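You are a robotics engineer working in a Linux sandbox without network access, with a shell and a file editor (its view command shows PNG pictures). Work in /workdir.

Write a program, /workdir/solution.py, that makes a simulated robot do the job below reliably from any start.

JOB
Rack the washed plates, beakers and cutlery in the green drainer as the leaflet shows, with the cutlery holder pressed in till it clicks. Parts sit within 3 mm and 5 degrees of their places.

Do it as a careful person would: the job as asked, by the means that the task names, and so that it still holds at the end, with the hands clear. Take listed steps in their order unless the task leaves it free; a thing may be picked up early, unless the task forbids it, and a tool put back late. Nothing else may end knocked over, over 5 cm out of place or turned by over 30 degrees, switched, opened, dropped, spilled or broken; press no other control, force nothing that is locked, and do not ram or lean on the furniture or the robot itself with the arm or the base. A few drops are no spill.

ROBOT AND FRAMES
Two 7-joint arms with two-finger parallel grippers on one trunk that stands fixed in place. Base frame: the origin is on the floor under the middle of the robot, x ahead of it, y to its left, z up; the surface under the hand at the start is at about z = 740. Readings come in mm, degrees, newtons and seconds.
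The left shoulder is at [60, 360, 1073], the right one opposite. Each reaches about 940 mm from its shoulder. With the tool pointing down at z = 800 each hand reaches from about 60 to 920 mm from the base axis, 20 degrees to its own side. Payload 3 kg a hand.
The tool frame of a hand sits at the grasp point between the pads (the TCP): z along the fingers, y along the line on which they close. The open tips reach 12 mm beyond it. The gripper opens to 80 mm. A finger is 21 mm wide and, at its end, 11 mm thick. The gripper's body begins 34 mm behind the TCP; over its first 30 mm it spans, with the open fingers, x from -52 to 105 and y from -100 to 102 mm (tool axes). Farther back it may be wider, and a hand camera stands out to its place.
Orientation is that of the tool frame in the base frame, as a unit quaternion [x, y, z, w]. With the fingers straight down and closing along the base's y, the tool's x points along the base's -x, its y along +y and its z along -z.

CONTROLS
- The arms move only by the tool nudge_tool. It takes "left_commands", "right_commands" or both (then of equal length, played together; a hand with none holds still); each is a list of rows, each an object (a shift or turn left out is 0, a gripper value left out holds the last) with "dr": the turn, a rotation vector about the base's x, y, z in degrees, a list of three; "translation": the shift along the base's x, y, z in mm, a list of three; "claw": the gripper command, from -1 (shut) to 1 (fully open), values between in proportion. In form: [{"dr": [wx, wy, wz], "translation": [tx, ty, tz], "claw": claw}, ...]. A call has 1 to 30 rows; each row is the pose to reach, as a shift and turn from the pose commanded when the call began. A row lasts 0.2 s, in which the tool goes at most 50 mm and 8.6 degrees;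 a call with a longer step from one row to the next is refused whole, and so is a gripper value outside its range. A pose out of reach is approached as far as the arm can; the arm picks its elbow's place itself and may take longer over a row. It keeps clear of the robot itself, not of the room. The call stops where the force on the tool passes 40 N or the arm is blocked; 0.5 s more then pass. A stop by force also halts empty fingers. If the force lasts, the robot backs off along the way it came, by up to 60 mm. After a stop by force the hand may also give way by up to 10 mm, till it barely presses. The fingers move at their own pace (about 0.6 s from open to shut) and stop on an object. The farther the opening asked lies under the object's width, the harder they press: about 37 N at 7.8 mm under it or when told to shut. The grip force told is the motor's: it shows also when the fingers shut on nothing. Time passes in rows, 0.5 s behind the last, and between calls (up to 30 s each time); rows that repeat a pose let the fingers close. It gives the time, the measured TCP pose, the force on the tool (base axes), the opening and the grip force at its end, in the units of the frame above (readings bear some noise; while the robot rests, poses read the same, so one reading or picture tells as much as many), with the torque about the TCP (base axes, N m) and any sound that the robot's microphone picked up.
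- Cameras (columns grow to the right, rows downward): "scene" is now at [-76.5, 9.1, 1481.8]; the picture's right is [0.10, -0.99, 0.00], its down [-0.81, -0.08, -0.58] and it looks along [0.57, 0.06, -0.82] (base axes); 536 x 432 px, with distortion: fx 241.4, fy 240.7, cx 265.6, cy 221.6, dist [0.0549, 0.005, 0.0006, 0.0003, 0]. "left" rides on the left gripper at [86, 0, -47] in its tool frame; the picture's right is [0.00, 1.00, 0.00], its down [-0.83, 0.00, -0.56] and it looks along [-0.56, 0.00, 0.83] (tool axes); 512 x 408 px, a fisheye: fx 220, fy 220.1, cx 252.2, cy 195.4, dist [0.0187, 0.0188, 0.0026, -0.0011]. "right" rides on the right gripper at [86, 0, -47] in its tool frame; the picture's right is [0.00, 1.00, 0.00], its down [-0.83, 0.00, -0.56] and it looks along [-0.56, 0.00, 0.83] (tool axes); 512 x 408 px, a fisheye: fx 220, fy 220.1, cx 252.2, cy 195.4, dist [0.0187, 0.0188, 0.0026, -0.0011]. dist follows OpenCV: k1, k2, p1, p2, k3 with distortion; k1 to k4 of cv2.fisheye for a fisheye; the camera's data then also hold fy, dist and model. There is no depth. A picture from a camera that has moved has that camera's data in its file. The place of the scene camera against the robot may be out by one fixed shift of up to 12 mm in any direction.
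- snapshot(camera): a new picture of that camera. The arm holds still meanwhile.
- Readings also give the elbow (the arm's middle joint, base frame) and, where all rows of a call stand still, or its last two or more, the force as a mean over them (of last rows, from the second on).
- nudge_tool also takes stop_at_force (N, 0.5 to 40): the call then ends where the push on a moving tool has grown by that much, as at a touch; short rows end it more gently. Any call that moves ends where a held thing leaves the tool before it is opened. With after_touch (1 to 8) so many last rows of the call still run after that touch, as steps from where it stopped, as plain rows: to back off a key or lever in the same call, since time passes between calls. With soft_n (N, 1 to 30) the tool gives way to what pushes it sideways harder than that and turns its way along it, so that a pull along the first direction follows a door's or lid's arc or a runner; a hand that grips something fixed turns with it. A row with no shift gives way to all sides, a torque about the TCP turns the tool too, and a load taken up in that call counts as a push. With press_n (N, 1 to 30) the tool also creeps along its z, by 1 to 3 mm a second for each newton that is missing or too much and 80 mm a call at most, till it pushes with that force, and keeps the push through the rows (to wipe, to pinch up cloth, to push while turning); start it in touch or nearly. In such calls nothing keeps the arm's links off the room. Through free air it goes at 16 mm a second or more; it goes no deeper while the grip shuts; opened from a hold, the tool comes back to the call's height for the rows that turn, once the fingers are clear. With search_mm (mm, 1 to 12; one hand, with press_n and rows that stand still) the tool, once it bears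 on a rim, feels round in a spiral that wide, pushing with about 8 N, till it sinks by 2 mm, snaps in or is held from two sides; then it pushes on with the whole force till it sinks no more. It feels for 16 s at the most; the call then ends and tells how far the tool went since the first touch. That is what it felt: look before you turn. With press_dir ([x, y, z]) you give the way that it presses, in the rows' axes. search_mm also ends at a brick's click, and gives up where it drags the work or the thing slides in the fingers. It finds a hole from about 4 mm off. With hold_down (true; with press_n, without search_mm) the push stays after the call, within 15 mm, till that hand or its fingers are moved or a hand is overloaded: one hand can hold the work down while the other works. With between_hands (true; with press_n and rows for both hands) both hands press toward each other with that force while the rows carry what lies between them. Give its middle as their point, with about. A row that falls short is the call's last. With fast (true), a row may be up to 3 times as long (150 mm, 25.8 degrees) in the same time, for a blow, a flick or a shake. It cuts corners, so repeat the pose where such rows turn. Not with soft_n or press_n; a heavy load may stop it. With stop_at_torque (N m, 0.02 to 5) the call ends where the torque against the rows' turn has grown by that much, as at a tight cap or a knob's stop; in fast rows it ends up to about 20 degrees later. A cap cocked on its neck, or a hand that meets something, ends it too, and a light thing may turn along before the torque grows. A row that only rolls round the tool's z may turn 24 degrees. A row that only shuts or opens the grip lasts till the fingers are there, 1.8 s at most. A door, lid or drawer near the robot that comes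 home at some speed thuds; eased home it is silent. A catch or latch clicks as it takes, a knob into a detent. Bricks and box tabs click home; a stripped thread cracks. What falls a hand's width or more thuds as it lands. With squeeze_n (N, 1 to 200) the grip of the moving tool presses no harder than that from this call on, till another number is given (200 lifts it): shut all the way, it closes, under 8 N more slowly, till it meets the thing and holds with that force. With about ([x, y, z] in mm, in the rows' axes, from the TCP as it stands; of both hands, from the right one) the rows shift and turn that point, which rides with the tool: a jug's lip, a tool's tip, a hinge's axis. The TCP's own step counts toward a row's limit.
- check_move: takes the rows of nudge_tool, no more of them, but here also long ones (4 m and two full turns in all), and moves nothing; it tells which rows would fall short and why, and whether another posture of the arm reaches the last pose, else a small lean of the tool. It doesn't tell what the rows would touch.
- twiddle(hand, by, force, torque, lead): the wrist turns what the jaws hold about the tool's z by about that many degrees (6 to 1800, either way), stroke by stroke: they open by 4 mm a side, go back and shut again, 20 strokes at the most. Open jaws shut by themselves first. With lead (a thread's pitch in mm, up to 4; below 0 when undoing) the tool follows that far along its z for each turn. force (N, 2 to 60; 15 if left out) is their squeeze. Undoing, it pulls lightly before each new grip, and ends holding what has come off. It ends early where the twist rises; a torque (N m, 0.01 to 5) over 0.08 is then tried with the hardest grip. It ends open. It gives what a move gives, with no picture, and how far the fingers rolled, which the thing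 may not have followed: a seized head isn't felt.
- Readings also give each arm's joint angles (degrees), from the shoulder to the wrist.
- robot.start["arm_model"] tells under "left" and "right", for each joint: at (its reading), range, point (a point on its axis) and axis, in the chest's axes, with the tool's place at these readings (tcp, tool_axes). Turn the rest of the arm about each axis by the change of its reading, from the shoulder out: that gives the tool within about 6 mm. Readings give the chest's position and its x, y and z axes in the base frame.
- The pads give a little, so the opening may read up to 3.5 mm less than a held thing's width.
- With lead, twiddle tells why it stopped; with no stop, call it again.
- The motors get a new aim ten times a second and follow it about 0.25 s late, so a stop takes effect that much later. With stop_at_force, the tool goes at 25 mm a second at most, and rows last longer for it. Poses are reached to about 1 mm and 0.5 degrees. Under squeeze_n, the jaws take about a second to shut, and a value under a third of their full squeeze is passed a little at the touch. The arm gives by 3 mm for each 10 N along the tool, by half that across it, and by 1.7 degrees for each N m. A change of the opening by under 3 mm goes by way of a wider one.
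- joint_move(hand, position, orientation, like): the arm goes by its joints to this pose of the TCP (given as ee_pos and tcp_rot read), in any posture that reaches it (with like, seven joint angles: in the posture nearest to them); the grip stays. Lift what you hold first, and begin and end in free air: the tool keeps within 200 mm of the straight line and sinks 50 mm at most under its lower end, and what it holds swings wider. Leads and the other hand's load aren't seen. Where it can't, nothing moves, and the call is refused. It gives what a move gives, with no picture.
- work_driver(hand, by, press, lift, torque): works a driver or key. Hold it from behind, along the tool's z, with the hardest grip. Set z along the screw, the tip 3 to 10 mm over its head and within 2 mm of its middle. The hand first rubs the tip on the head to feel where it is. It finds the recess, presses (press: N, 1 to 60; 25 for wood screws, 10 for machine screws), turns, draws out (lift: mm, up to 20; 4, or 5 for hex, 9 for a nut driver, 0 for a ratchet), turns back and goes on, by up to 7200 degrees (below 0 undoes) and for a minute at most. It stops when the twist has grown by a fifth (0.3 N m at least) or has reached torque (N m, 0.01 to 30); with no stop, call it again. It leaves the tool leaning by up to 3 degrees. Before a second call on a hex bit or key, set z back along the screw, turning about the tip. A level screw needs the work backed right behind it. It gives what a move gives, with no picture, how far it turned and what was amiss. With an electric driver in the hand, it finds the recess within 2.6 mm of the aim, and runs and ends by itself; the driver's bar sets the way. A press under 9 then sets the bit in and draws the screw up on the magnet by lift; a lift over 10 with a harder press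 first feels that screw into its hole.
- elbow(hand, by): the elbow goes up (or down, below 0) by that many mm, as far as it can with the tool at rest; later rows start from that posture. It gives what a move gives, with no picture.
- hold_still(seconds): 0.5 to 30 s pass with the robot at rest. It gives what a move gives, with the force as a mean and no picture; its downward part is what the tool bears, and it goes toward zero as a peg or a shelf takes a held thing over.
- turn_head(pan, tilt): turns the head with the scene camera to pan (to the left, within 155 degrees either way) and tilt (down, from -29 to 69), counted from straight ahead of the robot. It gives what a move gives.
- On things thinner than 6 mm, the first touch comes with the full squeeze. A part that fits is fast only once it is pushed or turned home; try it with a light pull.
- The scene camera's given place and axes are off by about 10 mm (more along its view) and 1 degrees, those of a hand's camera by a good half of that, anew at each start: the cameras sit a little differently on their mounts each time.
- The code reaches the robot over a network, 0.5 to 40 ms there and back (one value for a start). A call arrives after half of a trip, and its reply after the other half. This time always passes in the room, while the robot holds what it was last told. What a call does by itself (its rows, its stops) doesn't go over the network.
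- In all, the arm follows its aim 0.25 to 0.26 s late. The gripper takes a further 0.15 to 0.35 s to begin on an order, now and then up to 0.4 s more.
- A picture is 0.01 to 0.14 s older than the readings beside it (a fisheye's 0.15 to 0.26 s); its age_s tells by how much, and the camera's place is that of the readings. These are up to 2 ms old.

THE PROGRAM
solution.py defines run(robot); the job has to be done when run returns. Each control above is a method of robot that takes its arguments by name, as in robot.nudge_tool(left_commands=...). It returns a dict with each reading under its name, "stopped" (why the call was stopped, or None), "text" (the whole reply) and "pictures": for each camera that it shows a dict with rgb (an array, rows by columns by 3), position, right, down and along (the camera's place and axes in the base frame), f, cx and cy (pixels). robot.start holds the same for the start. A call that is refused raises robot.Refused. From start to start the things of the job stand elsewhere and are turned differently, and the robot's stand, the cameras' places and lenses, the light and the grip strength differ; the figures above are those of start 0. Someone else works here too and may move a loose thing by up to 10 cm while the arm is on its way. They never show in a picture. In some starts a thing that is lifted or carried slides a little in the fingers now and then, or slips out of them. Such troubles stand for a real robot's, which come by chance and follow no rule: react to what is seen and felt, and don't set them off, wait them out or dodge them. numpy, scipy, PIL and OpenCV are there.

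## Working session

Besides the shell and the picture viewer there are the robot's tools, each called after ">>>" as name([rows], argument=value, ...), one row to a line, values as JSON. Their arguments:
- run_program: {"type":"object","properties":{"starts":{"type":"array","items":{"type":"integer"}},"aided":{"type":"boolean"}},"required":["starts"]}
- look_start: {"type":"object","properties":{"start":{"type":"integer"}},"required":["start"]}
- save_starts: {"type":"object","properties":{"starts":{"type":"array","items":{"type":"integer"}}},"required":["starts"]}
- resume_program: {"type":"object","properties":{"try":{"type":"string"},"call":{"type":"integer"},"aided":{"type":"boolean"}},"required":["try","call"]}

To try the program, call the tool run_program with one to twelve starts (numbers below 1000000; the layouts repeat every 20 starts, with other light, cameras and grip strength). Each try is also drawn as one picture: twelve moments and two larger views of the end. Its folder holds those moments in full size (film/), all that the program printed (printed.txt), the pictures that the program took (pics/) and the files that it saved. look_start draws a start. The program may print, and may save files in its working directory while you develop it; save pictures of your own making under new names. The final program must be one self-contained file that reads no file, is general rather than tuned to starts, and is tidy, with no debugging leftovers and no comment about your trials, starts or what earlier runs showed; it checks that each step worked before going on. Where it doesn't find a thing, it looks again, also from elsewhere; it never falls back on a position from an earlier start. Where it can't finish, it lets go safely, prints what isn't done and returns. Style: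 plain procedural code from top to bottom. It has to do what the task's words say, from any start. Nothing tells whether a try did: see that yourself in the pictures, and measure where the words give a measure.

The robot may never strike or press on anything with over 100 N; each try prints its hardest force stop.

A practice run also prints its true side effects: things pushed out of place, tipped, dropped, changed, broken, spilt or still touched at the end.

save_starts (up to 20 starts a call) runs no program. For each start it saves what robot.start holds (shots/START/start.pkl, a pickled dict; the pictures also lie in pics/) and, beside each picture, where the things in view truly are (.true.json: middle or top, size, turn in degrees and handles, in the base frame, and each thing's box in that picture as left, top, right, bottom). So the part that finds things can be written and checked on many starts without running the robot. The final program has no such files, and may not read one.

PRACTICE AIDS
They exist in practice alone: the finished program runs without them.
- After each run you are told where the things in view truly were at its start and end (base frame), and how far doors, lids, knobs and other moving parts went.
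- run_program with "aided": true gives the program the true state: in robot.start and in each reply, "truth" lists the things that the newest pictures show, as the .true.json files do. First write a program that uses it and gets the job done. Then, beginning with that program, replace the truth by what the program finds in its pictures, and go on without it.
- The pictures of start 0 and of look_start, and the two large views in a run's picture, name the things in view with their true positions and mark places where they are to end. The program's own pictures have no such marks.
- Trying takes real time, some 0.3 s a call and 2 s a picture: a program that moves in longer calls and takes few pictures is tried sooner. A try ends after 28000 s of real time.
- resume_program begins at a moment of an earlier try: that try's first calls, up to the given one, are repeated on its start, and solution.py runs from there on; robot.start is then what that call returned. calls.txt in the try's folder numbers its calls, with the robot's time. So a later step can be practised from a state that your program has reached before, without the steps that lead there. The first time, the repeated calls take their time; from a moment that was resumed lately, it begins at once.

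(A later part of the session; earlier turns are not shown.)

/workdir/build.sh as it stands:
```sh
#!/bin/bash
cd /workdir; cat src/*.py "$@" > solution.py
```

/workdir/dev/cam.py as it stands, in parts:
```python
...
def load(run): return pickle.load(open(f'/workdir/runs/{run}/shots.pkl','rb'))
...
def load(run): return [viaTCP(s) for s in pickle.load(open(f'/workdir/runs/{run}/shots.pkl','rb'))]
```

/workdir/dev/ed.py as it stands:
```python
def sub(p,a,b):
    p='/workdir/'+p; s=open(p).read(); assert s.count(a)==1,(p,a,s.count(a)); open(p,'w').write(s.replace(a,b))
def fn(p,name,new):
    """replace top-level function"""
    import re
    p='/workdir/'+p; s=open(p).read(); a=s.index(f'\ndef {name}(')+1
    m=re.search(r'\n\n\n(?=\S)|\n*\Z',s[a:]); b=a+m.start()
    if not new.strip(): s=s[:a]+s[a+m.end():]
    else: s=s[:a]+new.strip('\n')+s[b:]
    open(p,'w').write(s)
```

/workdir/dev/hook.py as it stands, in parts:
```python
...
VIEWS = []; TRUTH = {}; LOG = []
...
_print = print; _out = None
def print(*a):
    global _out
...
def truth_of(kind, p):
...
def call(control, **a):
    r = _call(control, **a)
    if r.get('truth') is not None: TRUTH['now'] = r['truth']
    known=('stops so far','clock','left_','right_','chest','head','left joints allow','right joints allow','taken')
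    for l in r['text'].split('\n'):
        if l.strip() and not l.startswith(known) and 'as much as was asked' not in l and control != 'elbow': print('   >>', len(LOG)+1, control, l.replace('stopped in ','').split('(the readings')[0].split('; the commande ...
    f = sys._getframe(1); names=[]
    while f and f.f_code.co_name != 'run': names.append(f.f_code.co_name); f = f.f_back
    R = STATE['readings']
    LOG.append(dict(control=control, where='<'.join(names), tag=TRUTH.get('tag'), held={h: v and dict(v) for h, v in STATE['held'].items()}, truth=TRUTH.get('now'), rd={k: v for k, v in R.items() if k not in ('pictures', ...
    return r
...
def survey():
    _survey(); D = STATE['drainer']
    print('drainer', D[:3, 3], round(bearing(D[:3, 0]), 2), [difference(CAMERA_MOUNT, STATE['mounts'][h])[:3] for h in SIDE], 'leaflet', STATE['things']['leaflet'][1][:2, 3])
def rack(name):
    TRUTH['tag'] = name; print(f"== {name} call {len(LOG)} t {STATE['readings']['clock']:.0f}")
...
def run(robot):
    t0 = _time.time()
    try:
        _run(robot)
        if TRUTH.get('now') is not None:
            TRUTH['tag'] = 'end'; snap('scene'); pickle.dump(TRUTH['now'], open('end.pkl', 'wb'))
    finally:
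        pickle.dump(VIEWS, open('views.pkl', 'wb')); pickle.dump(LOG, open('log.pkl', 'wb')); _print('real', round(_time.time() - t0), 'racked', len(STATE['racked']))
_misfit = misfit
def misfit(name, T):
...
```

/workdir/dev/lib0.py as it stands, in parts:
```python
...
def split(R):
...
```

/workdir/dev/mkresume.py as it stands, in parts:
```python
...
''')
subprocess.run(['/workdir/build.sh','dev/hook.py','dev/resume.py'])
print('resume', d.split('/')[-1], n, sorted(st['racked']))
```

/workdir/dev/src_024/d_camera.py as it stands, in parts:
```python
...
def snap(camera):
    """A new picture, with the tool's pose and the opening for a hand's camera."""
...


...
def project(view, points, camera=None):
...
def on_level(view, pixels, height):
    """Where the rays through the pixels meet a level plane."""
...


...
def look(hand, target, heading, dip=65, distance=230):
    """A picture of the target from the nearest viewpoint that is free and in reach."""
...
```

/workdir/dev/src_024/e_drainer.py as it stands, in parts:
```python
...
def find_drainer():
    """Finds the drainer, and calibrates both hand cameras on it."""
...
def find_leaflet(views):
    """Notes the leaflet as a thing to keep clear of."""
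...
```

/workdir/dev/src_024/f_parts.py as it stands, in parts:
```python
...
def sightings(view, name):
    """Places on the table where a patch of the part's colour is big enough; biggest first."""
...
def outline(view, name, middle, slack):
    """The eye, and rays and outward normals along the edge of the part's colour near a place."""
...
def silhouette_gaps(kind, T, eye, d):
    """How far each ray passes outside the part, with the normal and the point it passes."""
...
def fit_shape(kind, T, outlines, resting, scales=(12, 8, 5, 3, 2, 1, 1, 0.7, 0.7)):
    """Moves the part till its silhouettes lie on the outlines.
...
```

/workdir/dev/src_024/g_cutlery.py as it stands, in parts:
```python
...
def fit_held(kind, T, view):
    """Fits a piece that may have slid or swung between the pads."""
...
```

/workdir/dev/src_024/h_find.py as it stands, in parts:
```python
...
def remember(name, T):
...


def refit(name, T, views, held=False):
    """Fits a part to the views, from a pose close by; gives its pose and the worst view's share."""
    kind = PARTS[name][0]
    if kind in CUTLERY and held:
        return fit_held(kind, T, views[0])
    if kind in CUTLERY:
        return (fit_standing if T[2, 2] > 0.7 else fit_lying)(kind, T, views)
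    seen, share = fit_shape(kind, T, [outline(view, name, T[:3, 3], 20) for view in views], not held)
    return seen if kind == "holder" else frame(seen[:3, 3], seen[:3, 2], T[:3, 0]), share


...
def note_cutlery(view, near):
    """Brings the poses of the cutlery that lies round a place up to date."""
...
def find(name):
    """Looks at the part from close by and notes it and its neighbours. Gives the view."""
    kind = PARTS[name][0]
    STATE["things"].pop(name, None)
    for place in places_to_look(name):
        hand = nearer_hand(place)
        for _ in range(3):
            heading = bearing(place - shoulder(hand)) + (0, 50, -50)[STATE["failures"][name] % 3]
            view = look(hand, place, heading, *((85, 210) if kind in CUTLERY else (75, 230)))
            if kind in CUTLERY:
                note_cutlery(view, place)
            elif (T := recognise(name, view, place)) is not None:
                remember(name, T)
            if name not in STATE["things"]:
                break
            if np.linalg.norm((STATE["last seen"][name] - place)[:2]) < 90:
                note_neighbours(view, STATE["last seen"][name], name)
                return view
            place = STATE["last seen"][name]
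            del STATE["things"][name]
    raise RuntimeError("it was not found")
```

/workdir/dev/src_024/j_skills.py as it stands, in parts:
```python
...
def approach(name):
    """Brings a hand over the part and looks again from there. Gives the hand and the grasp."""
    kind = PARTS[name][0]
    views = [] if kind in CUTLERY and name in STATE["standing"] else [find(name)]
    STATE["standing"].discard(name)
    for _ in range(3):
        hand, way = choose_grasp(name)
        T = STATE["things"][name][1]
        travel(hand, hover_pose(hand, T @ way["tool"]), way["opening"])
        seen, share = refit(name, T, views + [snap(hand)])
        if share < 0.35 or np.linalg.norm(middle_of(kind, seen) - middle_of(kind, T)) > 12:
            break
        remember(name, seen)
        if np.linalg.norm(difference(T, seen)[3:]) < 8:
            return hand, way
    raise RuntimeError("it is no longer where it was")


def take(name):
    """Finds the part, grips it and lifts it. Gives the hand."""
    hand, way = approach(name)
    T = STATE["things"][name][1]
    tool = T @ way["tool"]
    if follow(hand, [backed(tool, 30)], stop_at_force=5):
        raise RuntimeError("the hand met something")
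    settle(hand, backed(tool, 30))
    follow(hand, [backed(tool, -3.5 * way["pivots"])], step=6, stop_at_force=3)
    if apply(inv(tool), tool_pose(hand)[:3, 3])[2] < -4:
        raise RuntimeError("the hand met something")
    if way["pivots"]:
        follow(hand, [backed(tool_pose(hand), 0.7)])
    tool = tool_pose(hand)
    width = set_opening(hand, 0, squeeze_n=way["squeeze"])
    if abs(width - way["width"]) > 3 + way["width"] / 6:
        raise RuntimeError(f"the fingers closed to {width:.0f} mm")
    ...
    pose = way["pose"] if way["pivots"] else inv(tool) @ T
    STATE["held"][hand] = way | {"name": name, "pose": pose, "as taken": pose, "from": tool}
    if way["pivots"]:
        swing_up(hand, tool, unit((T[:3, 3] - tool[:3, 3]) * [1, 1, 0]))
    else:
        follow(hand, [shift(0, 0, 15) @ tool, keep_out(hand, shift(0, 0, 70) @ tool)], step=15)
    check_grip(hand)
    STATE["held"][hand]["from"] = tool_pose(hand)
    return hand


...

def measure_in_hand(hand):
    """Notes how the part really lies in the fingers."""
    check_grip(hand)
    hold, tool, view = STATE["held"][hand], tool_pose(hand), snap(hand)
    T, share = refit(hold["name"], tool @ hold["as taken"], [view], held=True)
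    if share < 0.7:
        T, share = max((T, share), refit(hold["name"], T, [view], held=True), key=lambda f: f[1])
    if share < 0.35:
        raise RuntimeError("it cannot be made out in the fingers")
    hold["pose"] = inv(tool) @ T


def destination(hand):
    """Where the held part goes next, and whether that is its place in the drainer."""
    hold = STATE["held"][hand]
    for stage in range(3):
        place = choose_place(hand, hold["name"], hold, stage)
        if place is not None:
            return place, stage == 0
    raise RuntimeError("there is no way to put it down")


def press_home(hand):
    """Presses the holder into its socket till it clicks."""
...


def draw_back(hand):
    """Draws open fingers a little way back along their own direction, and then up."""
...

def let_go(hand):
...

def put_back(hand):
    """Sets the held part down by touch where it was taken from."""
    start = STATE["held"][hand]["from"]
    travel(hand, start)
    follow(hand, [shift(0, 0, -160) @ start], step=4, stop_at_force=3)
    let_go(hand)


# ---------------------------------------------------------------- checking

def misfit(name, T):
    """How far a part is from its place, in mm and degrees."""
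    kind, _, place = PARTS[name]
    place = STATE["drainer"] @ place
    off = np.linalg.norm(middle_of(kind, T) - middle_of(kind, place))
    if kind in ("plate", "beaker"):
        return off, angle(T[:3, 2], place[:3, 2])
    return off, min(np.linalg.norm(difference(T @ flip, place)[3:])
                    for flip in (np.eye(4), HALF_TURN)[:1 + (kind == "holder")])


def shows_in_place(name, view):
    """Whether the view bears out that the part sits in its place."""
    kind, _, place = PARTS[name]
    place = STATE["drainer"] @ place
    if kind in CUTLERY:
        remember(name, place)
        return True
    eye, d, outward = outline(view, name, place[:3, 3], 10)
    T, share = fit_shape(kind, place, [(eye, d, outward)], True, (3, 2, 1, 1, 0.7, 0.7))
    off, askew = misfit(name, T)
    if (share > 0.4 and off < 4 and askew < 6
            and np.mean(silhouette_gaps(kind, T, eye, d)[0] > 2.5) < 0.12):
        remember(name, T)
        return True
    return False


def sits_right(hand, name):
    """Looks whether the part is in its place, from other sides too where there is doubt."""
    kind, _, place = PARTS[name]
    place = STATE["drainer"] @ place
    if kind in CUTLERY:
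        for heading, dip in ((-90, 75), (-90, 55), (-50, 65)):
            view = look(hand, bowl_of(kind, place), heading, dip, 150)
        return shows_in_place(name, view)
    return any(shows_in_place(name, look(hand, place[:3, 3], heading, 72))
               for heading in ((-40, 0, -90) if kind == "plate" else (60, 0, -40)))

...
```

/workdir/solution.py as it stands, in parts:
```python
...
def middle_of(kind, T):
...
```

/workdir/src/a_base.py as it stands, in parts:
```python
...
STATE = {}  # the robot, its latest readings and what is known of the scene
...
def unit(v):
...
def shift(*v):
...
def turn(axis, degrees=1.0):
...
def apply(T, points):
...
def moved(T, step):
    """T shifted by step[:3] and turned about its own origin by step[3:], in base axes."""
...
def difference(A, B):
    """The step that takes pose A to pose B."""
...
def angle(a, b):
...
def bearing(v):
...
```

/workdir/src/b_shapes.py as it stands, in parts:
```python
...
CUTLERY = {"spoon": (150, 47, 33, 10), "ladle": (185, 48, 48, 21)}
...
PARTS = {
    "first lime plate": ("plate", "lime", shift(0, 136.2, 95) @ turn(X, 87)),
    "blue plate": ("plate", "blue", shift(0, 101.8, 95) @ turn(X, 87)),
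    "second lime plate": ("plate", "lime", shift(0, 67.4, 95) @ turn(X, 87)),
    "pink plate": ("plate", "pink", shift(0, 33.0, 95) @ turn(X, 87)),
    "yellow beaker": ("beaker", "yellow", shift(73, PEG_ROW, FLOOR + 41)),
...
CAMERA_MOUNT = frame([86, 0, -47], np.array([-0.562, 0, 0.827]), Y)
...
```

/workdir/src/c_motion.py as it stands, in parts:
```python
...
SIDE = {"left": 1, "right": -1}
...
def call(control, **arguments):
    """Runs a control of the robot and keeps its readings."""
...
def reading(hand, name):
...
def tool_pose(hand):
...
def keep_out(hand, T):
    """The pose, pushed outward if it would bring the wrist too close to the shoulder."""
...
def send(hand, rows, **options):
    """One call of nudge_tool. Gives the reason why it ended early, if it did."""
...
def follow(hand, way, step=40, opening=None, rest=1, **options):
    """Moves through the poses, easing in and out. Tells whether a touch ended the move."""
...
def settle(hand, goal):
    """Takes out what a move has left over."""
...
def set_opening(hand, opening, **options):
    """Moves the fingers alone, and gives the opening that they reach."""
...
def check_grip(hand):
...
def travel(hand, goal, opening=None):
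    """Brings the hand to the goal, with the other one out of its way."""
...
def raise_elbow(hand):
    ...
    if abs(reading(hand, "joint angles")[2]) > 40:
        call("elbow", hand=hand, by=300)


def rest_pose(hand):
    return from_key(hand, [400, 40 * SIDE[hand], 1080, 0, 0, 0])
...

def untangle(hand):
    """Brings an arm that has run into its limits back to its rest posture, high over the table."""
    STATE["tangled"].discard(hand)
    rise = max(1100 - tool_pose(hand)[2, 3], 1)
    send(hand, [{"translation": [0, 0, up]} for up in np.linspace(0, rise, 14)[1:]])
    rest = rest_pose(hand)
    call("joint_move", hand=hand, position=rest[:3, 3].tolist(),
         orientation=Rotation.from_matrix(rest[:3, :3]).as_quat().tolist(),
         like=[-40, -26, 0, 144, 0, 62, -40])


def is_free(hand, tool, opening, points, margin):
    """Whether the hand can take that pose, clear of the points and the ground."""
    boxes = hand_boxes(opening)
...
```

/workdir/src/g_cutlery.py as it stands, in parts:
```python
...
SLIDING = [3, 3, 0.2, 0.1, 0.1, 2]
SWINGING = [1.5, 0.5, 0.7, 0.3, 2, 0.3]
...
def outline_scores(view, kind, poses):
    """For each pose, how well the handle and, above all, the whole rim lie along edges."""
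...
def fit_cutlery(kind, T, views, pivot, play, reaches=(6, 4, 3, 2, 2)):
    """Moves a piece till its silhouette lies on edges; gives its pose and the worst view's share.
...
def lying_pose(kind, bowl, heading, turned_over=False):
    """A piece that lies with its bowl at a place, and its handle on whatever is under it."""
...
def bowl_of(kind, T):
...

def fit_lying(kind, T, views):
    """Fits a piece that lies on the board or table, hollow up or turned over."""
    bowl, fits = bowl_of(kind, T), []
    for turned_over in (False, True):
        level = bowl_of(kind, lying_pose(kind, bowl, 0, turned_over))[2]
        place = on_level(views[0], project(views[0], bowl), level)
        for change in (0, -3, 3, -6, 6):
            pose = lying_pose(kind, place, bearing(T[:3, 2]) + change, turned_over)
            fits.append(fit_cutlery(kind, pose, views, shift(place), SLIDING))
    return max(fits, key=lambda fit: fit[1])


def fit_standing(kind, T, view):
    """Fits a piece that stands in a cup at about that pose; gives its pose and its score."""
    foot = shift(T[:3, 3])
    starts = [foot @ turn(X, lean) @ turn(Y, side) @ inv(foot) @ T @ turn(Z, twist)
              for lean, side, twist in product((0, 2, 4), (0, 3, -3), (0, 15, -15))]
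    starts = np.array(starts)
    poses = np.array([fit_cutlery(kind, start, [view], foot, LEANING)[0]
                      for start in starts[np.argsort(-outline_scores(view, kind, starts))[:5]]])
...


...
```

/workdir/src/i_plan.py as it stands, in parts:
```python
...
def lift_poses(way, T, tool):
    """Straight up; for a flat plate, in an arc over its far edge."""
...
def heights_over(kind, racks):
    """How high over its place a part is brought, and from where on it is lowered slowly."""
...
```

View /workdir/dev/v/s.png

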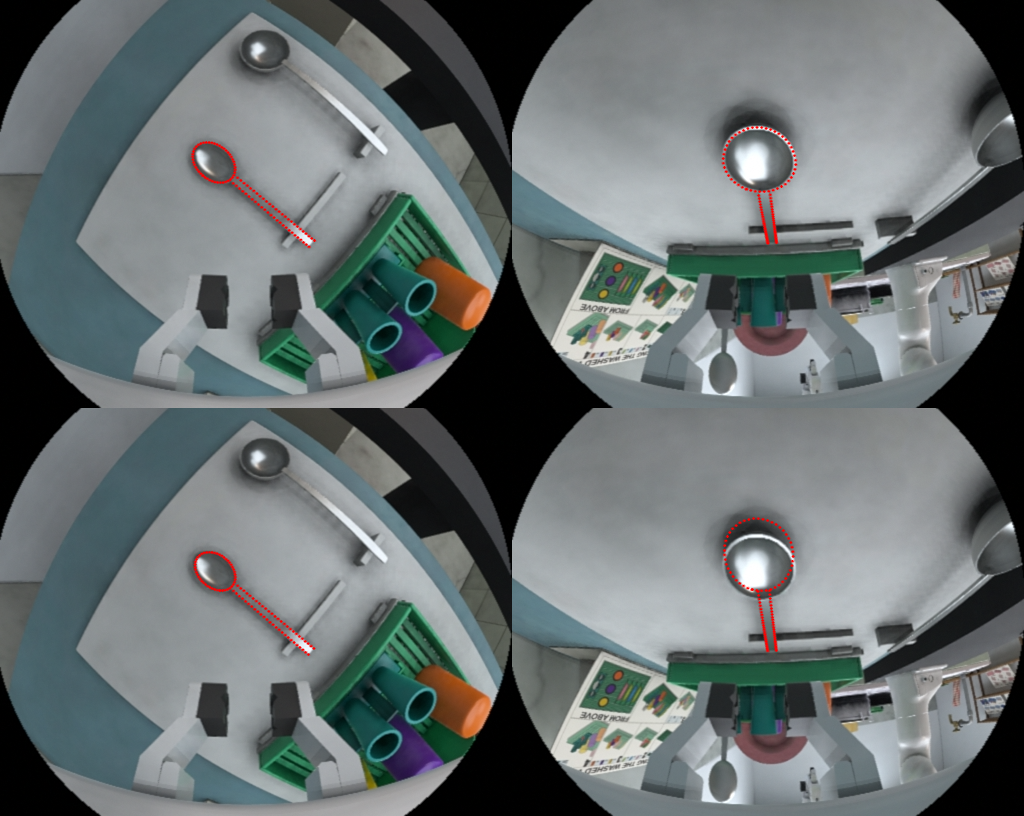

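```bash
cd /workdir; python - <<'E'
exec(open('dev/ed.py').read())
G='src/g_cutlery.py'
fn(G,'fit_lying','''
def fit_lying(kind, T, views):
    """Fits a piece that lies on the board or table: hollow up, unless it is clearly turned over."""
    bowl, fits = bowl_of(kind, T), []
    for turned_over in (False, True):
        level = bowl_of(kind, lying_pose(kind, bowl, 0, turned_over))[2]
        place = on_level(views[0], project(views[0], bowl), level)
        for change in (0, -3, 3, -6, 6):
            start = lying_pose(kind, place, bearing(T[:3, 2]) + change, turned_over)
            pose, share = fit_cutlery(kind, start, views, shift(place), SLIDING)
            score = np.mean([outline_scores(view, kind, pose[None]) for view in views])
            fits.append((share + score - 0.12 * turned_over, pose, share))
    return max(fits, key=lambda fit: fit[0])[1:]
''')
sub(G,'''    starts = [foot @ turn(X, lean) @ turn(Y, side) @ inv(foot) @ T @ turn(Z, twist)
              for lean, side, twist in product((0, 2, 4), (0, 3, -3), (0, 15, -15))]
    starts = np.array(starts)
''','''    starts = np.array([moved(T, np.r_[0, 0, 0, lean, side, 0]) @ turn(Z, twist)
                       for lean, side, twist in product((0, 2, 4), (0, 3, -3), (0, 15, -15))])
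''')
H='src/h_find.py'
sub(H,'''        return fit_held(kind, T, views[0])
    if kind in CUTLERY:
        return (fit_standing if T[2, 2] > 0.7 else fit_lying)(kind, T, views)
''','''        return fit_cutlery(kind, T, views, views[0]["tool"], SWINGING, (12, 8, 5, 3))
    if kind in CUTLERY:
        return fit_lying(kind, T, views)
''')
J='src/j_skills.py'
sub(J,'''    kind = PARTS[name][0]
    views = [] if kind in CUTLERY and name in STATE["standing"] else [find(name)]
    STATE["standing"].discard(name)
''','''    kind, view = PARTS[name][0], find(name)
''')
sub(J,'refit(name, T, views + [snap(hand)])','refit(name, T, [view, snap(hand)])')
sub(J,'''    STATE["held"][hand] = way | {"name": name, "pose": pose, "as taken": pose, "from": tool}
    if way["pivots"]:
        swing_up(hand, tool, unit((T[:3, 3] - tool[:3, 3]) * [1, 1, 0]))
    else:
        follow(hand, [shift(0, 0, 15) @ tool, keep_out(hand, shift(0, 0, 70) @ tool)], step=15)
    check_grip(hand)
    STATE["held"][hand]["from"] = tool_pose(hand)
    return hand
''','''    lifted = lift_poses(way, T, tool)
    lifted[1:] = [keep_out(hand, pose) for pose in lifted[1:]]
    STATE["held"][hand] = way | {"name": name, "pose": pose, "as taken": pose,
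                                 "way up": [tool] + lifted}
    if way["pivots"]:
        swing_up(hand, tool, lifted)
    else:
        follow(hand, lifted, step=15)
    check_grip(hand)
    return hand
''')
fn(J,'swing_up','''
def swing_up(hand, tool, arc):
    """Lifts a plate along the arc, so that it turns upright in the fingers."""
    follow(hand, arc[:2], step=9)
    if reading(hand, "grip_width") > 27:
        follow(hand, [tool], step=9)
        STATE["held"][hand] = None
        raise RuntimeError("it does not turn in the fingers")
    follow(hand, arc[2:], step=12)
''')
fn(J,'measure_in_hand','''
def measure_in_hand(hand):
    """Notes how a plate, a beaker or the holder really lies in the fingers."""
    hold, tool, view = STATE["held"][hand], tool_pose(hand), snap(hand)
    T, share = refit(hold["name"], tool @ hold["as taken"], [view], held=True)
    if share < 0.7:
        T, share = max((T, share), refit(hold["name"], T, [view], held=True), key=lambda f: f[1])
    if share < 0.35:
        raise RuntimeError("it cannot be made out in the fingers")
    hold["pose"] = inv(tool) @ T


def check_bowl(hand):
    """Makes sure that a piece of cutlery, whose handle is hidden, still lies as it was taken."""
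    hold = STATE["held"][hand]
    name, T = hold["name"], tool_pose(hand) @ hold["pose"]
    seen, share = refit(name, T, [snap(hand)], held=True)
    aside = np.linalg.norm(apply(inv(T), bowl_of(PARTS[name][0], seen))[:2])
    leeway = 1 + STATE["failures"][name] / 5
    if share * leeway < 0.35 or aside > 1.9 * leeway:
        raise RuntimeError("it has slid in the fingers")
''')
fn(J,'put','''
def bring_over(hand):
    """Carries the held part over its destination. Gives the tool's pose for letting go."""
    hold = STATE["held"][hand]
    kind = PARTS[hold["name"]][0]
    place, racks = destination(hand)
    for _ in range(3):
        rise = shift(0, 0, heights_over(kind, racks)[0])
        above = keep_out(hand, rise @ place @ inv(hold["pose"]))
        travel(hand, above)
        check_grip(hand)
        if kind not in CUTLERY:
            measure_in_hand(hand)
            place, racks = destination(hand)
        elif racks:
            check_bowl(hand)
        tool = place @ inv(hold["pose"])
        if np.linalg.norm(difference(above, keep_out(hand, rise @ tool))) < 50:
            return tool, racks
    raise RuntimeError("it keeps shifting in the fingers")


def put(hand):
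    """Lowers the held part into its destination and lets go. Tells whether that is the drainer."""
    kind = PARTS[STATE["held"][hand]["name"]][0]
    tool, racks = bring_over(hand)
    aside = STATE["drainer"][:3, 1] * 4 * (kind == "plate")
    above, entry = (shift(aside + height * Z) @ tool for height in heights_over(kind, racks))
    follow(hand, [keep_out(hand, above), entry], step=15)
    settle(hand, entry)
    way = [shift(aside + 52 * Z) @ tool, shift(38 * Z) @ tool] if kind == "plate" else []
    if not follow(hand, way + [shift(0, 0, 6) @ tool], step=5, stop_at_force=3):
        follow(hand, [shift(0, 0, -14) @ tool], step=2, stop_at_force=2.5)
    check_grip(hand)
    if tool_pose(hand)[2, 3] - tool[2, 3] > 12:
        raise RuntimeError("it does not go down")
    if racks and kind in CUTLERY:
        check_bowl(hand)
    if racks and kind == "holder":
        press_home(hand)
    let_go(hand)
    return racks
''')
fn(J,'put_back','''
def put_back(hand):
    """Sets the held part down by touch, back along the way it was lifted."""
    way = STATE["held"][hand]["way up"][::-1]
    travel(hand, way[0])
    follow(hand, way[1:] + [shift(0, 0, -1) @ way[-1]], step=4, stop_at_force=4)
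    let_go(hand)
''')
s=open('src/j_skills.py').read()
s=s[:s.index('# ---------------------------------------------------------------- checking')]
open('src/j_skills.py','w').write(s.rstrip('\n')+'\n')
open('src/k_job.py','w').write('''

# ---------------------------------------------------------------- checking

def misfit(name, T):
    """How far a part is from its place, in mm and degrees; a single view tells height badly."""
    kind, _, place = PARTS[name]
    step = difference(STATE["drainer"] @ place, T)
    askew = angle(T[:3, 2], (STATE["drainer"] @ place)[:3, 2])
    return np.linalg.norm(step[:3] * [1, 1, 0.5]), max(askew, abs(step[5]) * (kind == "holder"))


def shows_in_place(name, view):
    """Whether the view bears out that the part sits in its place."""
    kind, _, place = PARTS[name]
    place = STATE["drainer"] @ place
    if kind in CUTLERY:
        T, score = fit_standing(kind, place, view)
        sits = score > 0.27 and misfit(name, T)[1] < 8
    else:
        eye, d, outward = outline(view, name, place[:3, 3], 10)
        T, share = fit_shape(kind, place, [(eye, d, outward)], True, (3, 2, 1, 1, 0.7, 0.7))
        off, askew = misfit(name, T)
        sits = (share > 0.4 and off < 3 and askew < 5
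                and np.mean(silhouette_gaps(kind, T, eye, d)[0] > 2.5) < 0.12)
    if sits:
        remember(name, T)
    return sits


def sits_right(hand, name, views):
    """Whether the part is in its place, by the views at hand or by new ones, which it adds."""
    kind, _, place = PARTS[name]
    place = STATE["drainer"] @ place
    if kind in CUTLERY:
        target, sides = bowl_of(kind, place), [(-90, 65, 150), (-50, 65, 150), (-130, 65, 150)]
    else:
        headings = (-40, 0, -90) if kind == "plate" else (60, 0, -40)
        target, sides = place[:3, 3], [(heading, 72, 230) for heading in headings]
    if any(shows_in_place(name, view) for view in views):
        return True
    for side in sides:
        views.append(look(hand, target, *side))
        if shows_in_place(name, views[-1]):
            return True
    return False


def review():
    """Looks at all that has been racked once more; what has been disturbed is to be done again."""
    views = []
    for name in reversed(PARTS):
        hand = "left" if PARTS[name][0] == "plate" else "right"
        if name in STATE["racked"] and not sits_right(hand, name, views):
            print(f"{name}: it is no longer in its place")
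            STATE["racked"].discard(name)


# ---------------------------------------------------------------- the job

STEPS = [[name for name in PARTS if PARTS[name][0] in kinds]
         for kinds in (["plate"], ["beaker"], ["holder"], CUTLERY)]
TRIES = 9


def recover():
    """Draws the hands away from whatever they touch, after a step has gone wrong."""
    for hand in SIDE:
        tool = tool_pose(hand)
        try:
            if STATE["held"][hand]:
                rise = np.clip(STATE["drainer"][2, 3] + 300 - tool[2, 3], 0, 80)
                follow(hand, [keep_out(hand, shift(0, 0, rise) @ tool)], step=15)
            elif tool[2, 3] < STATE["drainer"][2, 3] + 220:
                set_opening(hand, max(reading(hand, "grip_width") + 6, 18))
                draw_back(hand)
        except RuntimeError as trouble:
            print(f"{hand} hand: {trouble}")
        if hand in STATE["tangled"]:
            untangle(hand)


def attempt(label, action, *arguments):
    """Runs an action and gives its result; after trouble it frees the hands and gives None."""
    try:
        return action(*arguments)
    except RuntimeError as trouble:
        print(f"{label}: {trouble}")
        STATE["trouble"] = str(trouble)
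        recover()
        return None


def empty_hands():
    """Puts back whatever a hand still holds."""
    for hand in SIDE:
        for _ in range(2):
            if STATE["held"][hand]:
                attempt(f"{hand} hand", put_back, hand)


def rack(name):
    """Takes a part and puts it down, in the drainer if it can. Tells whether it sits there."""
    hand = take(name)
    for _ in range(1 if PARTS[name][0] in CUTLERY else 3):
        racked = attempt(name, put, hand)
        if not STATE["held"][hand]:
            return racked and sits_right(hand, name, [])
    return False


def swap_with_twin(name):
    """Lets two loose parts that look alike change names, so that the other is tried next."""
    known = STATE["things"]
    for other in PARTS:
        if (other != name and PARTS[other][:2] == PARTS[name][:2] and other not in STATE["racked"]
                and name in known and other in known):
            mine, theirs = known[name][1], known[other][1]
            remember(name, theirs)
            remember(other, mine)


def do_step(names):
    """Racks the parts of one step. Plates go in from the back; of others, any that can be had."""
    tries = STATE["tries"]
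    while todo := [name for name in names if name not in STATE["racked"] and tries[name] < TRIES]:
        name = todo[0] if PARTS[todo[0]][0] == "plate" else min(todo, key=lambda n: tries[n] // 3)
        STATE["trouble"] = ""
        if any(STATE["held"].values()):
            return
        if attempt(name, rack, name):
            STATE["racked"].add(name)
        empty_hands()
        if "no way" in STATE["trouble"]:
            swap_with_twin(name)
        tries[name] += 3 if "not found" in STATE["trouble"] else 1


def survey():
    """Finds the drainer, the leaflet, the cutlery and, roughly, the other parts."""
    scene, views = find_drainer()
    find_leaflet(views)
    for name, (_, colour, _) in PARTS.items():
        if colour:
            seen = [place for place in sightings(scene, name) if all(
                np.linalg.norm(place - other) > 30 for other in STATE["last seen"].values())]
            if seen:
                STATE["last seen"][name] = seen[0]
    rests = apply(STATE["drainer"], [-60, -290, 0])
    note_cutlery(look("right", rests, 20, 85, 210), rests)
    return True


def do_job():
    """Goes through the leaflet's steps; after each, all that is racked is looked over."""
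    for count in range(1, len(STEPS) + 1):
        if count == len(STEPS) and "cutlery holder" not in STATE["racked"]:
            return
        for _ in range(3):
            for names in STEPS[:count]:
                do_step(names)
            racked = set(STATE["racked"])
            attempt("review", review)
            if STATE["racked"] == racked:
                break


def run(robot):
    STATE.update(robot=robot, readings=dict(robot.start), drainer=shift(450, 0, 750), things={},
                 gains={}, racked=set(), tangled=set(), held=dict.fromkeys(SIDE),
                 mounts=dict.fromkeys(SIDE, CAMERA_MOUNT), tries=dict.fromkeys(PARTS, 0))
    STATE["last seen"] = {}
    if attempt("survey", survey) or attempt("survey", survey):
        do_job()
    empty_hands()
    for hand in SIDE:
        attempt(f"{hand} hand", park, hand)
    missing = [name for name in PARTS if name not in STATE["racked"]]
    print("Not done: " + ", ".join(missing) if missing else "Everything is racked.")
''')
for f in ('src/j_skills.py','src/h_find.py'):
    s=open(f).read().replace('STATE["failures"]','STATE["tries"]'); open(f,'w').write(s)
fn('src/c_motion.py','untangle','''
def untangle(hand):
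    """Brings an arm that has run into its limits back to its rest posture, high over the table."""
    STATE["tangled"].discard(hand)
    rise, rest = np.clip(1100 - tool_pose(hand)[2, 3], 1, 400), rest_pose(hand)
    try:
        send(hand, [{"translation": [0, 0, up]} for up in np.linspace(0, rise, 14)[1:]])
        call("joint_move", hand=hand, position=rest[:3, 3].tolist(),
             orientation=Rotation.from_matrix(rest[:3, :3]).as_quat().tolist(),
             like=[40 * SIDE[hand], -26, 0, 144, 0, 62, 40 * SIDE[hand]])
    except RuntimeError as trouble:
        print(f"{hand} hand: {trouble}")
''')
E
python - <<'E'
import pickle
L=pickle.load(open('/workdir/runs/024_start105/log.pkl','rb'))
print(L[-1]['rd']['left_joint angles'],L[-1]['rd']['right_joint angles'],L[3]['rd']['left_joint angles'])
s=pickle.load(open('/workdir/shots/0/start.pkl','rb')); print(s['arm_model']['left']['range'])
E
```

```text
[-33.4, -26.7, -6.2, 144.1, -2.9, 62.3, -37.6] [-162.4, 42.5, 130.0, 142.1, -33.3, 71.6, -12.1] [-37.9, -26.4, -2.1, 144.1, -1.0, 62.2, -39.2]
[[-164.0, 164.0], [-99.0, 99.0], [-164.0, 164.0], [6.0, 174.0], [-164.0, 164.0], [-33.0, 179.0], [-209.0, 119.0]]
```

```bash
cd /workdir; python - <<'E'
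import pickle,glob,itertools
for d in sorted(glob.glob('runs/02[24]*/log.pkl')):
    L=pickle.load(open(d,'rb')); out=[]
    for h in ('left','right'):
        for k,g in itertools.groupby(enumerate(L),key=lambda e:abs(e[1]['rd'][h+'_joint angles'][2])>90):
            g=list(g)
            if k: out.append(f"{h[0]}{g[0][0]+1}-{g[-1][0]+1} {(g[0][1]['tag'] or '')[:6]}:{g[0][1]['where'].split('<')[3]}")
    print(d[5:17],len(L),out[:7])
E
```

```text
022_start100 344 []
022_start102 316 ['l69-75 second:rack']
022_start105 307 ['l96-158 pink p:put']
022_start106 275 []
022_start113 240 []
022_start117 274 []
022_start118 143 ['l71-77 second:rack', 'l83-88 second:rack', 'r143-143 yellow:rack']
022_start119 94 []
024_start100 299 ['l77-95 second:take', 'l99-299 second:let_go']
024_start105 348 ['r299-319 near s:put', 'r321-322 ladle:take', 'r326-348 ladle:rack']
024_start108 273 []
024_start111 340 []
024_start113 326 []
024_start117 325 []
024_start118 269 []
024_start119 405 ['l73-77 second:rack']
```

```bash
cd /workdir; python - <<'E'
exec(open('dev/ed.py').read())
C='src/c_motion.py'
sub(C,"like=[40 * SIDE[hand], -26, 0, 144, 0, 62, 40 * SIDE[hand]])","like=[-40, -26, 0, 144, 0, 62, -40])")
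sub(C,'''        call("elbow", hand=hand, by=300)
''','''        call("elbow", hand=hand, by=300)
    if abs(reading(hand, "joint angles")[2]) > 90:
        STATE["tangled"].add(hand)
''')
K='src/k_job.py'
sub(K,'''    hand = take(name)
    for _ in range(1 if''','''    for hand in sorted(STATE["tangled"]):
        untangle(hand)
    hand = take(name)
    for _ in range(1 if''')
H='dev/hook.py'
sub(H,"'leaflet', STATE['things']['leaflet'][1][:2, 3])\n","'leaflet', STATE['things']['leaflet'][1][:2, 3]); return True\n")
sub(H,"    known=('stops so far',","    if control=='check_move':\n        if 'every row is in reach' not in r['text']: print('   ?? check', len(LOG)+1, r['text'][:150].replace('\\n',' '))\n        r=dict(r,text='' ); r0=r\n    known=('stops so far',")
s=open('dev/hook.py').read()
s=s.replace("        r=dict(r,text='' ); r0=r\n","").replace("and control != 'elbow'","and control not in ('elbow','check_move')")
s=s[:s.index('_misfit = misfit')]+'''_sip = shows_in_place
def shows_in_place(name, view):
    ok = _sip(name, view)
    if not ok: print('   -- not shown in place:', name, len(VIEWS) - 1)
    return ok
_review = review
def review():
    TRUTH['tag'] = 'review'; _review()
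_refit = refit
def refit(name, T, views, held=False):
    P, s = _refit(name, T, views, held); kind = PARTS[name][0]
    if held and kind in CUTLERY:
        t = truth_of(kind, middle_of(kind, T)); print(f"   bowl {s:.2f} {apply(inv(T), bowl_of(kind, P))[:2]} tilt {angle(T[:3, 2], Z):.1f}/{t and t['tilt']}")
    return P, s
'''
s=s.replace("_print('real', round(_time.time() - t0), 'racked', len(STATE['racked']))","_print('real', round(_time.time() - t0), 'racked', len(STATE['racked']))")
open('dev/hook.py','w').write(s)
E
./build.sh dev/hook.py; python -c "import ast;ast.parse(open('/workdir/solution.py').read())"; python -m pyflakes solution.py 2>&1 | head; grep -n "dbg\|failures\|standing\"" src/*.py
```

```text
python3.13: No module named pyflakes
```

```bash
cd /workdir; cat > dev/lint.py <<'E'
import ast,builtins,dis,sys,glob,re
src=''.join(open(f).read() for f in sorted(glob.glob('/workdir/src/*.py'))); G={}; code=compile(src,'s','exec'); exec(code,G)
used=set()
def walk(c):
    for i in dis.get_instructions(c):
        if i.opname in('LOAD_GLOBAL','LOAD_NAME'):
            used.add(i.argval)
            if i.argval not in G and not hasattr(builtins,i.argval): print('undefined',i.argval,c.co_name)
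    for k in c.co_consts:
        if hasattr(k,'co_code'): walk(k)
walk(code); print('unused',[n for n in G if n not in used and not n.startswith('__')])
print('long',[(i+1,len(l)) for i,l in enumerate(src.split('\n')) if len(l)>100],'lines',src.count('\n'))
print('keys',sorted(set(re.findall(r'STATE\["([^"]+)"\]',src))))
E
python dev/lint.py
```

```text
unused ['run']
long [(112, 102), (155, 103), (284, 101), (846, 102), (1091, 101), (1097, 101), (1120, 101), (1224, 104)] lines 1791
keys ['drainer', 'gains', 'held', 'last seen', 'mounts', 'racked', 'readings', 'robot', 'tangled', 'things', 'tries', 'trouble']
```

>>> run_program(starts=[100,118,119,111,126,128,130,122], aided=true)

```text
start 100: the program ran to its end; ended at 844 s after 487 calls; force stops 0; side effects: none; picture: runs/025_start100/film.png
truly, at the start (base frame, mm): small plate middle [315.0, 295.0, 763.0], turned -90.0 degrees; small plate middle [561.0, 502.0, 763.0], turned 109.0 degrees; small plate middle [495.0, 295.0, 763.0], turned -90.0 degrees; small plate middle [322.0, 549.0, 763.0], turned -2.0 degrees; beaker middle [358.0, -415.0, 787.0], turned 136.0 degrees; beaker middle [615.0, -359.0, 781.0], turned 126.0 degrees; beaker middle [581.0, -156.0, 791.0], turned 21.0 degrees; rice spoon middle [390.0, -255.0, 755.0], turned 27.0 degrees; rice spoon middle [333.0, -255.0, 755.0], turned 27.0 degrees; small ladle middle [270.0, -273.0, 761.0], turned 101.0 degrees; cutlery holder middle [465.0, -240.0, 788.0], turned -179.0 degrees; drainer leaflet middle [761.0, 165.0, 873.0], turned -86.0 degrees; dish drainer middle [405.0, 25.0, 794.0], turned -90.0 degrees; long draining board middle [405.0, 90.0, 754.0], turned -90.0 degrees
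truly, at the end (base frame, mm): small plate middle [405.0, 94.0, 845.0], turned -14.0 degrees; small plate middle [405.0, 128.0, 846.0], turned 143.0 degrees; small plate middle [405.0, 162.0, 844.0], turned -19.0 degrees; small plate middle [405.0, 60.0, 845.0], turned 6.0 degrees; beaker middle [331.0, -26.0, 811.0], turned -55.0 degrees; beaker middle [407.0, -24.0, 811.0], turned -155.0 degrees; beaker middle [478.0, -24.0, 811.0], turned 97.0 degrees; rice spoon middle [361.0, -123.0, 852.0], turned -89.0 degrees; rice spoon middle [450.0, -124.0, 850.0], turned -84.0 degrees; small ladle middle [270.0, -272.0, 761.0], turned 100.0 degrees; cutlery holder middle [405.0, -107.0, 808.0], turned 90.0 degrees
real 1317 racked 10

start 118: the program ran to its end; ended at 374 s after 205 calls; force stops 0; side effects: none; picture: runs/025_start118/film.png
truly, at the start (base frame, mm): small plate middle [365.0, 345.0, 763.0], turned -90.0 degrees; small plate middle [545.0, 525.0, 763.0], turned -90.0 degrees; small plate middle [602.0, 353.0, 763.0], turned -91.0 degrees; small plate middle [365.0, 525.0, 763.0], turned -90.0 degrees; beaker middle [585.0, -403.0, 781.0], turned 131.0 degrees; beaker middle [686.0, -232.0, 781.0], turned 52.0 degrees; beaker middle [678.0, 58.0, 787.0], turned -106.0 degrees; rice spoon middle [440.0, -205.0, 755.0], turned 27.0 degrees; rice spoon middle [383.0, -205.0, 755.0], turned 27.0 degrees; small ladle middle [320.0, -223.0, 761.0], turned 101.0 degrees; cutlery holder middle [565.0, -288.0, 788.0], turned -130.0 degrees; drainer leaflet middle [793.0, 85.0, 873.0], turned -89.0 degrees; long draining board middle [455.0, 140.0, 754.0], turned -90.0 degrees; dish drainer middle [455.0, 75.0, 794.0], turned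 -90.0 degrees
truly, at the end (base frame, mm): small plate middle [455.0, 143.0, 844.0], turned -6.0 degrees; small plate middle [455.0, 177.0, 846.0], turned 0.0 degrees; small plate middle [455.0, 211.0, 844.0], turned -6.0 degrees; small plate middle [455.0, 109.0, 845.0], turned 7.0 degrees; beaker middle [585.0, -403.0, 781.0], turned 131.0 degrees; beaker middle [686.0, -232.0, 781.0], turned 52.0 degrees; beaker middle [678.0, 56.0, 787.0], turned -106.0 degrees; rice spoon middle [440.0, -205.0, 755.0], turned 27.0 degrees; rice spoon middle [383.0, -205.0, 755.0], turned 27.0 degrees; small ladle middle [320.0, -222.0, 761.0], turned 100.0 degrees; cutlery holder middle [565.0, -288.0, 788.0], turned -130.0 degrees
real 508 racked 4

start 119: the program ran to its end; ended at 945 s after 676 calls; force stops 0; side effects: none; picture: runs/025_start119/film.png
truly, at the start (base frame, mm): small plate middle [270.0, 330.0, 763.0], turned -148.0 degrees; small plate middle [537.0, 562.0, 763.0], turned 114.0 degrees; small plate middle [523.0, 305.0, 763.0], turned -82.0 degrees; small plate middle [281.0, 539.0, 763.0], turned -95.0 degrees; beaker middle [465.0, -437.0, 781.0], turned -61.0 degrees; beaker middle [641.0, -342.0, 765.0], turned 120.0 degrees; beaker middle [583.0, 78.0, 791.0], turned -90.0 degrees; rice spoon middle [390.0, -255.0, 755.0], turned 26.0 degrees; rice spoon middle [333.0, -255.0, 755.0], turned 26.0 degrees; small ladle middle [270.0, -273.0, 761.0], turned 101.0 degrees; cutlery holder middle [461.0, -305.0, 788.0], turned 4.0 degrees; drainer leaflet middle [749.0, 27.0, 873.0], turned -87.0 degrees; long draining board middle [405.0, 90.0, 754.0], turned -90.0 degrees; dish drainer middle [405.0, 25.0,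 794.0], turned -90.0 degrees
truly, at the end (base frame, mm): small plate middle [270.0, 330.0, 763.0], turned -148.0 degrees; small plate middle [405.0, 126.0, 845.0], turned 158.0 degrees; small plate middle [405.0, 160.0, 844.0], turned -3.0 degrees; small plate middle [405.0, 58.0, 846.0], turned -4.0 degrees; beaker middle [330.0, -25.0, 811.0], turned 41.0 degrees; beaker middle [405.0, -25.0, 811.0], turned 168.0 degrees; beaker middle [481.0, -26.0, 811.0], turned -156.0 degrees; rice spoon middle [362.0, -123.0, 851.0], turned -91.0 degrees; rice spoon middle [450.0, -123.0, 851.0], turned -84.0 degrees; small ladle middle [270.0, -273.0, 761.0], turned 99.0 degrees; cutlery holder middle [406.0, -107.0, 808.0], turned -90.0 degrees
real 2124 racked 9

start 111: the program ran to its end; ended at 659 s after 376 calls; force stops 0; side effects: none; picture: runs/025_start111/film.png
truly, at the start (base frame, mm): small plate middle [383.0, 304.0, 763.0], turned -95.0 degrees; small plate middle [590.0, 512.0, 763.0], turned -178.0 degrees; small plate middle [647.0, 319.0, 763.0], turned 177.0 degrees; small plate middle [379.0, 531.0, 763.0], turned 48.0 degrees; beaker middle [729.0, -379.0, 781.0], turned 69.0 degrees; beaker middle [597.0, -418.0, 787.0], turned 130.0 degrees; beaker middle [515.0, -415.0, 787.0], turned -95.0 degrees; rice spoon middle [490.0, -255.0, 755.0], turned 26.0 degrees; rice spoon middle [433.0, -255.0, 755.0], turned 26.0 degrees; small ladle middle [370.0, -273.0, 761.0], turned 100.0 degrees; cutlery holder middle [701.0, -223.0, 786.0], turned 129.0 degrees; dish drainer middle [505.0, 25.0, 794.0], turned -90.0 degrees; long draining board middle [505.0, 90.0, 754.0], turned -90.0 degrees; drainer leaflet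 middle [854.0, 118.0, 873.0], turned -86.0 degrees
truly, at the end (base frame, mm): small plate middle [505.0, 93.0, 846.0], turned 172.0 degrees; small plate middle [505.0, 127.0, 844.0], turned 179.0 degrees; small plate middle [505.0, 161.0, 846.0], turned -177.0 degrees; small plate middle [505.0, 59.0, 844.0], turned 1.0 degrees; beaker middle [431.0, -26.0, 811.0], turned 163.0 degrees; beaker middle [506.0, -26.0, 811.0], turned -49.0 degrees; beaker middle [581.0, -23.0, 811.0], turned 1.0 degrees; rice spoon middle [462.0, -125.0, 850.0], turned -91.0 degrees; rice spoon middle [551.0, -125.0, 850.0], turned -83.0 degrees; small ladle middle [507.0, -135.0, 866.0], turned -88.0 degrees; cutlery holder middle [506.0, -108.0, 808.0], turned 90.0 degrees
real 923 racked 11

start 126: the program ran to its end; ended at 974 s after 597 calls; force stops 3, the hardest at 40 N; side effects: drain beaker0 is still touched; picture: runs/025_start126/film.png
truly, at the start (base frame, mm): small plate middle [365.0, 345.0, 763.0], turned -90.0 degrees; small plate middle [599.0, 573.0, 763.0], turned 9.0 degrees; small plate middle [545.0, 345.0, 763.0], turned -90.0 degrees; small plate middle [360.0, 621.0, 763.0], turned 73.0 degrees; beaker middle [686.0, -333.0, 766.0], turned -177.0 degrees; beaker middle [443.0, -399.0, 766.0], turned 21.0 degrees; beaker middle [685.0, -141.0, 781.0], turned 144.0 degrees; rice spoon middle [440.0, -205.0, 755.0], turned 26.0 degrees; rice spoon middle [383.0, -205.0, 755.0], turned 26.0 degrees; small ladle middle [320.0, -223.0, 761.0], turned 100.0 degrees; cutlery holder middle [554.0, -270.0, 788.0], turned 170.0 degrees; dish drainer middle [455.0, 75.0, 794.0], turned -90.0 degrees; long draining board middle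 [455.0, 140.0, 754.0], turned -90.0 degrees; drainer leaflet middle [805.0, 167.0, 873.0], turned -96.0 degrees
truly, at the end (base frame, mm): small plate middle [455.0, 143.0, 846.0], turned -5.0 degrees; small plate middle [455.0, 177.0, 844.0], turned -1.0 degrees; small plate middle [455.0, 211.0, 845.0], turned -164.0 degrees; small plate middle [455.0, 109.0, 846.0], turned 3.0 degrees; beaker middle [479.0, -7.0, 1060.0], turned -51.0 degrees; beaker middle [456.0, 24.0, 811.0], turned 140.0 degrees; beaker middle [527.0, 26.0, 811.0], turned -140.0 degrees; rice spoon middle [440.0, -205.0, 755.0], turned 27.0 degrees; rice spoon middle [383.0, -205.0, 755.0], turned 27.0 degrees; small ladle middle [320.0, -223.0, 761.0], turned 100.0 degrees; cutlery holder middle [554.0, -270.0, 788.0], turned 170.0 degrees; dish drainer middle [455.0, 75.0, 794.0], turned -90.0 degrees; long draining board middle [455.0, 140.0, 754.0], turned -90.0 degrees; drainer leaflet middle [805.0, 167.0, 873.0], turned -96.0 degrees
real 1481 racked 6

start 128: the program ran to its end; ended at 606 s after 343 calls; force stops 0; side effects: none; picture: runs/025_start128/film.png
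truly, at the start (base frame, mm): small plate middle [315.0, 395.0, 763.0], turned -90.0 degrees; small plate middle [511.0, 660.0, 763.0], turned 104.0 degrees; small plate middle [536.0, 429.0, 763.0], turned 94.0 degrees; small plate middle [315.0, 575.0, 763.0], turned -90.0 degrees; beaker middle [512.0, -117.0, 791.0], turned 82.0 degrees; beaker middle [618.0, -115.0, 781.0], turned 4.0 degrees; beaker middle [444.0, -276.0, 791.0], turned 89.0 degrees; rice spoon middle [390.0, -155.0, 755.0], turned 26.0 degrees; rice spoon middle [333.0, -155.0, 755.0], turned 26.0 degrees; small ladle middle [270.0, -173.0, 761.0], turned 100.0 degrees; cutlery holder middle [587.0, -344.0, 778.0], turned 86.0 degrees; drainer leaflet middle [748.0, 198.0, 873.0], turned -85.0 degrees; dish drainer middle [405.0, 125.0, 794.0], turned -90.0 degrees; long draining board middle [405.0, 190.0, 754.0], turned -90.0 degrees
truly, at the end (base frame, mm): small plate middle [405.0, 193.0, 846.0], turned -8.0 degrees; small plate middle [405.0, 226.0, 845.0], turned 14.0 degrees; small plate middle [405.0, 261.0, 846.0], turned 12.0 degrees; small plate middle [405.0, 158.0, 844.0], turned -174.0 degrees; beaker middle [331.0, 74.0, 811.0], turned 144.0 degrees; beaker middle [406.0, 74.0, 811.0], turned 64.0 degrees; beaker middle [479.0, 75.0, 811.0], turned 171.0 degrees; rice spoon middle [363.0, -24.0, 850.0], turned -85.0 degrees; rice spoon middle [450.0, -23.0, 851.0], turned -88.0 degrees; small ladle middle [408.0, -33.0, 866.0], turned -81.0 degrees; cutlery holder middle [405.0, -8.0, 808.0], turned -90.0 degrees
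real 880 racked 11

start 130: the program ran to its end; ended at 817 s after 699 calls; force stops 0; side effects: none; picture: runs/025_start130/film.png
truly, at the start (base frame, mm): small plate middle [272.0, 347.0, 763.0], turned 16.0 degrees; small plate middle [567.0, 541.0, 763.0], turned 166.0 degrees; small plate middle [495.0, 345.0, 763.0], turned -90.0 degrees; small plate middle [338.0, 545.0, 763.0], turned -166.0 degrees; beaker middle [399.0, -373.0, 786.0], turned -53.0 degrees; beaker middle [561.0, -369.0, 787.0], turned 169.0 degrees; beaker middle [629.0, -155.0, 781.0], turned -64.0 degrees; rice spoon middle [390.0, -205.0, 755.0], turned 27.0 degrees; rice spoon middle [333.0, -205.0, 755.0], turned 27.0 degrees; small ladle middle [270.0, -223.0, 761.0], turned 101.0 degrees; cutlery holder middle [517.0, -174.0, 788.0], turned -16.0 degrees; drainer leaflet middle [705.0, 133.0, 873.0], turned -88.0 degrees; dish drainer middle [405.0, 75.0, 794.0], turned -90.0 degrees; long draining board middle [405.0, 140.0, 754.0], turned -90.0 degrees
truly, at the end (base frame, mm): small plate middle [272.0, 347.0, 763.0], turned 16.0 degrees; small plate middle [405.0, 177.0, 846.0], turned 178.0 degrees; small plate middle [405.0, 211.0, 846.0], turned 0.0 degrees; small plate middle [405.0, 109.0, 845.0], turned 179.0 degrees; beaker middle [331.0, 26.0, 811.0], turned -51.0 degrees; beaker middle [408.0, 24.0, 811.0], turned -14.0 degrees; beaker middle [481.0, 27.0, 811.0], turned 3.0 degrees; rice spoon middle [360.0, -74.0, 852.0], turned -90.0 degrees; rice spoon middle [448.0, -74.0, 852.0], turned -87.0 degrees; small ladle middle [270.0, -223.0, 761.0], turned 99.0 degrees; cutlery holder middle [404.0, -57.0, 808.0], turned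 -90.0 degrees
real 2306 racked 9

start 122: the program ran to its end; ended at 702 s after 395 calls; force stops 0; side effects: none; picture: runs/025_start122/film.png
truly, at the start (base frame, mm): small plate middle [365.0, 345.0, 763.0], turned -90.0 degrees; small plate middle [561.0, 574.0, 763.0], turned 106.0 degrees; small plate middle [545.0, 345.0, 763.0], turned -90.0 degrees; small plate middle [354.0, 584.0, 763.0], turned 119.0 degrees; beaker middle [455.0, -411.0, 766.0], turned 170.0 degrees; beaker middle [664.0, -301.0, 781.0], turned 81.0 degrees; beaker middle [658.0, -107.0, 787.0], turned 138.0 degrees; rice spoon middle [440.0, -205.0, 755.0], turned 26.0 degrees; rice spoon middle [383.0, -205.0, 755.0], turned 26.0 degrees; small ladle middle [320.0, -223.0, 761.0], turned 100.0 degrees; cutlery holder middle [541.0, -213.0, 788.0], turned 119.0 degrees; drainer leaflet middle [755.0, 190.0, 873.0], turned -89.0 degrees; dish drainer middle [455.0, 75.0, 794.0], turned -90.0 degrees; long draining board middle [455.0, 140.0, 754.0], turned -90.0 degrees
truly, at the end (base frame, mm): small plate middle [455.0, 144.0, 845.0], turned -6.0 degrees; small plate middle [455.0, 178.0, 844.0], turned 19.0 degrees; small plate middle [455.0, 212.0, 846.0], turned -67.0 degrees; small plate middle [455.0, 110.0, 845.0], turned 28.0 degrees; beaker middle [382.0, 27.0, 811.0], turned 75.0 degrees; beaker middle [455.0, 26.0, 811.0], turned 158.0 degrees; beaker middle [528.0, 26.0, 811.0], turned 175.0 degrees; rice spoon middle [411.0, -72.0, 850.0], turned -98.0 degrees; rice spoon middle [499.0, -72.0, 850.0], turned -88.0 degrees; small ladle middle [456.0, -81.0, 866.0], turned -90.0 degrees; cutlery holder middle [456.0, -56.0,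 808.0], turned 90.0 degrees
real 969 racked 11
```

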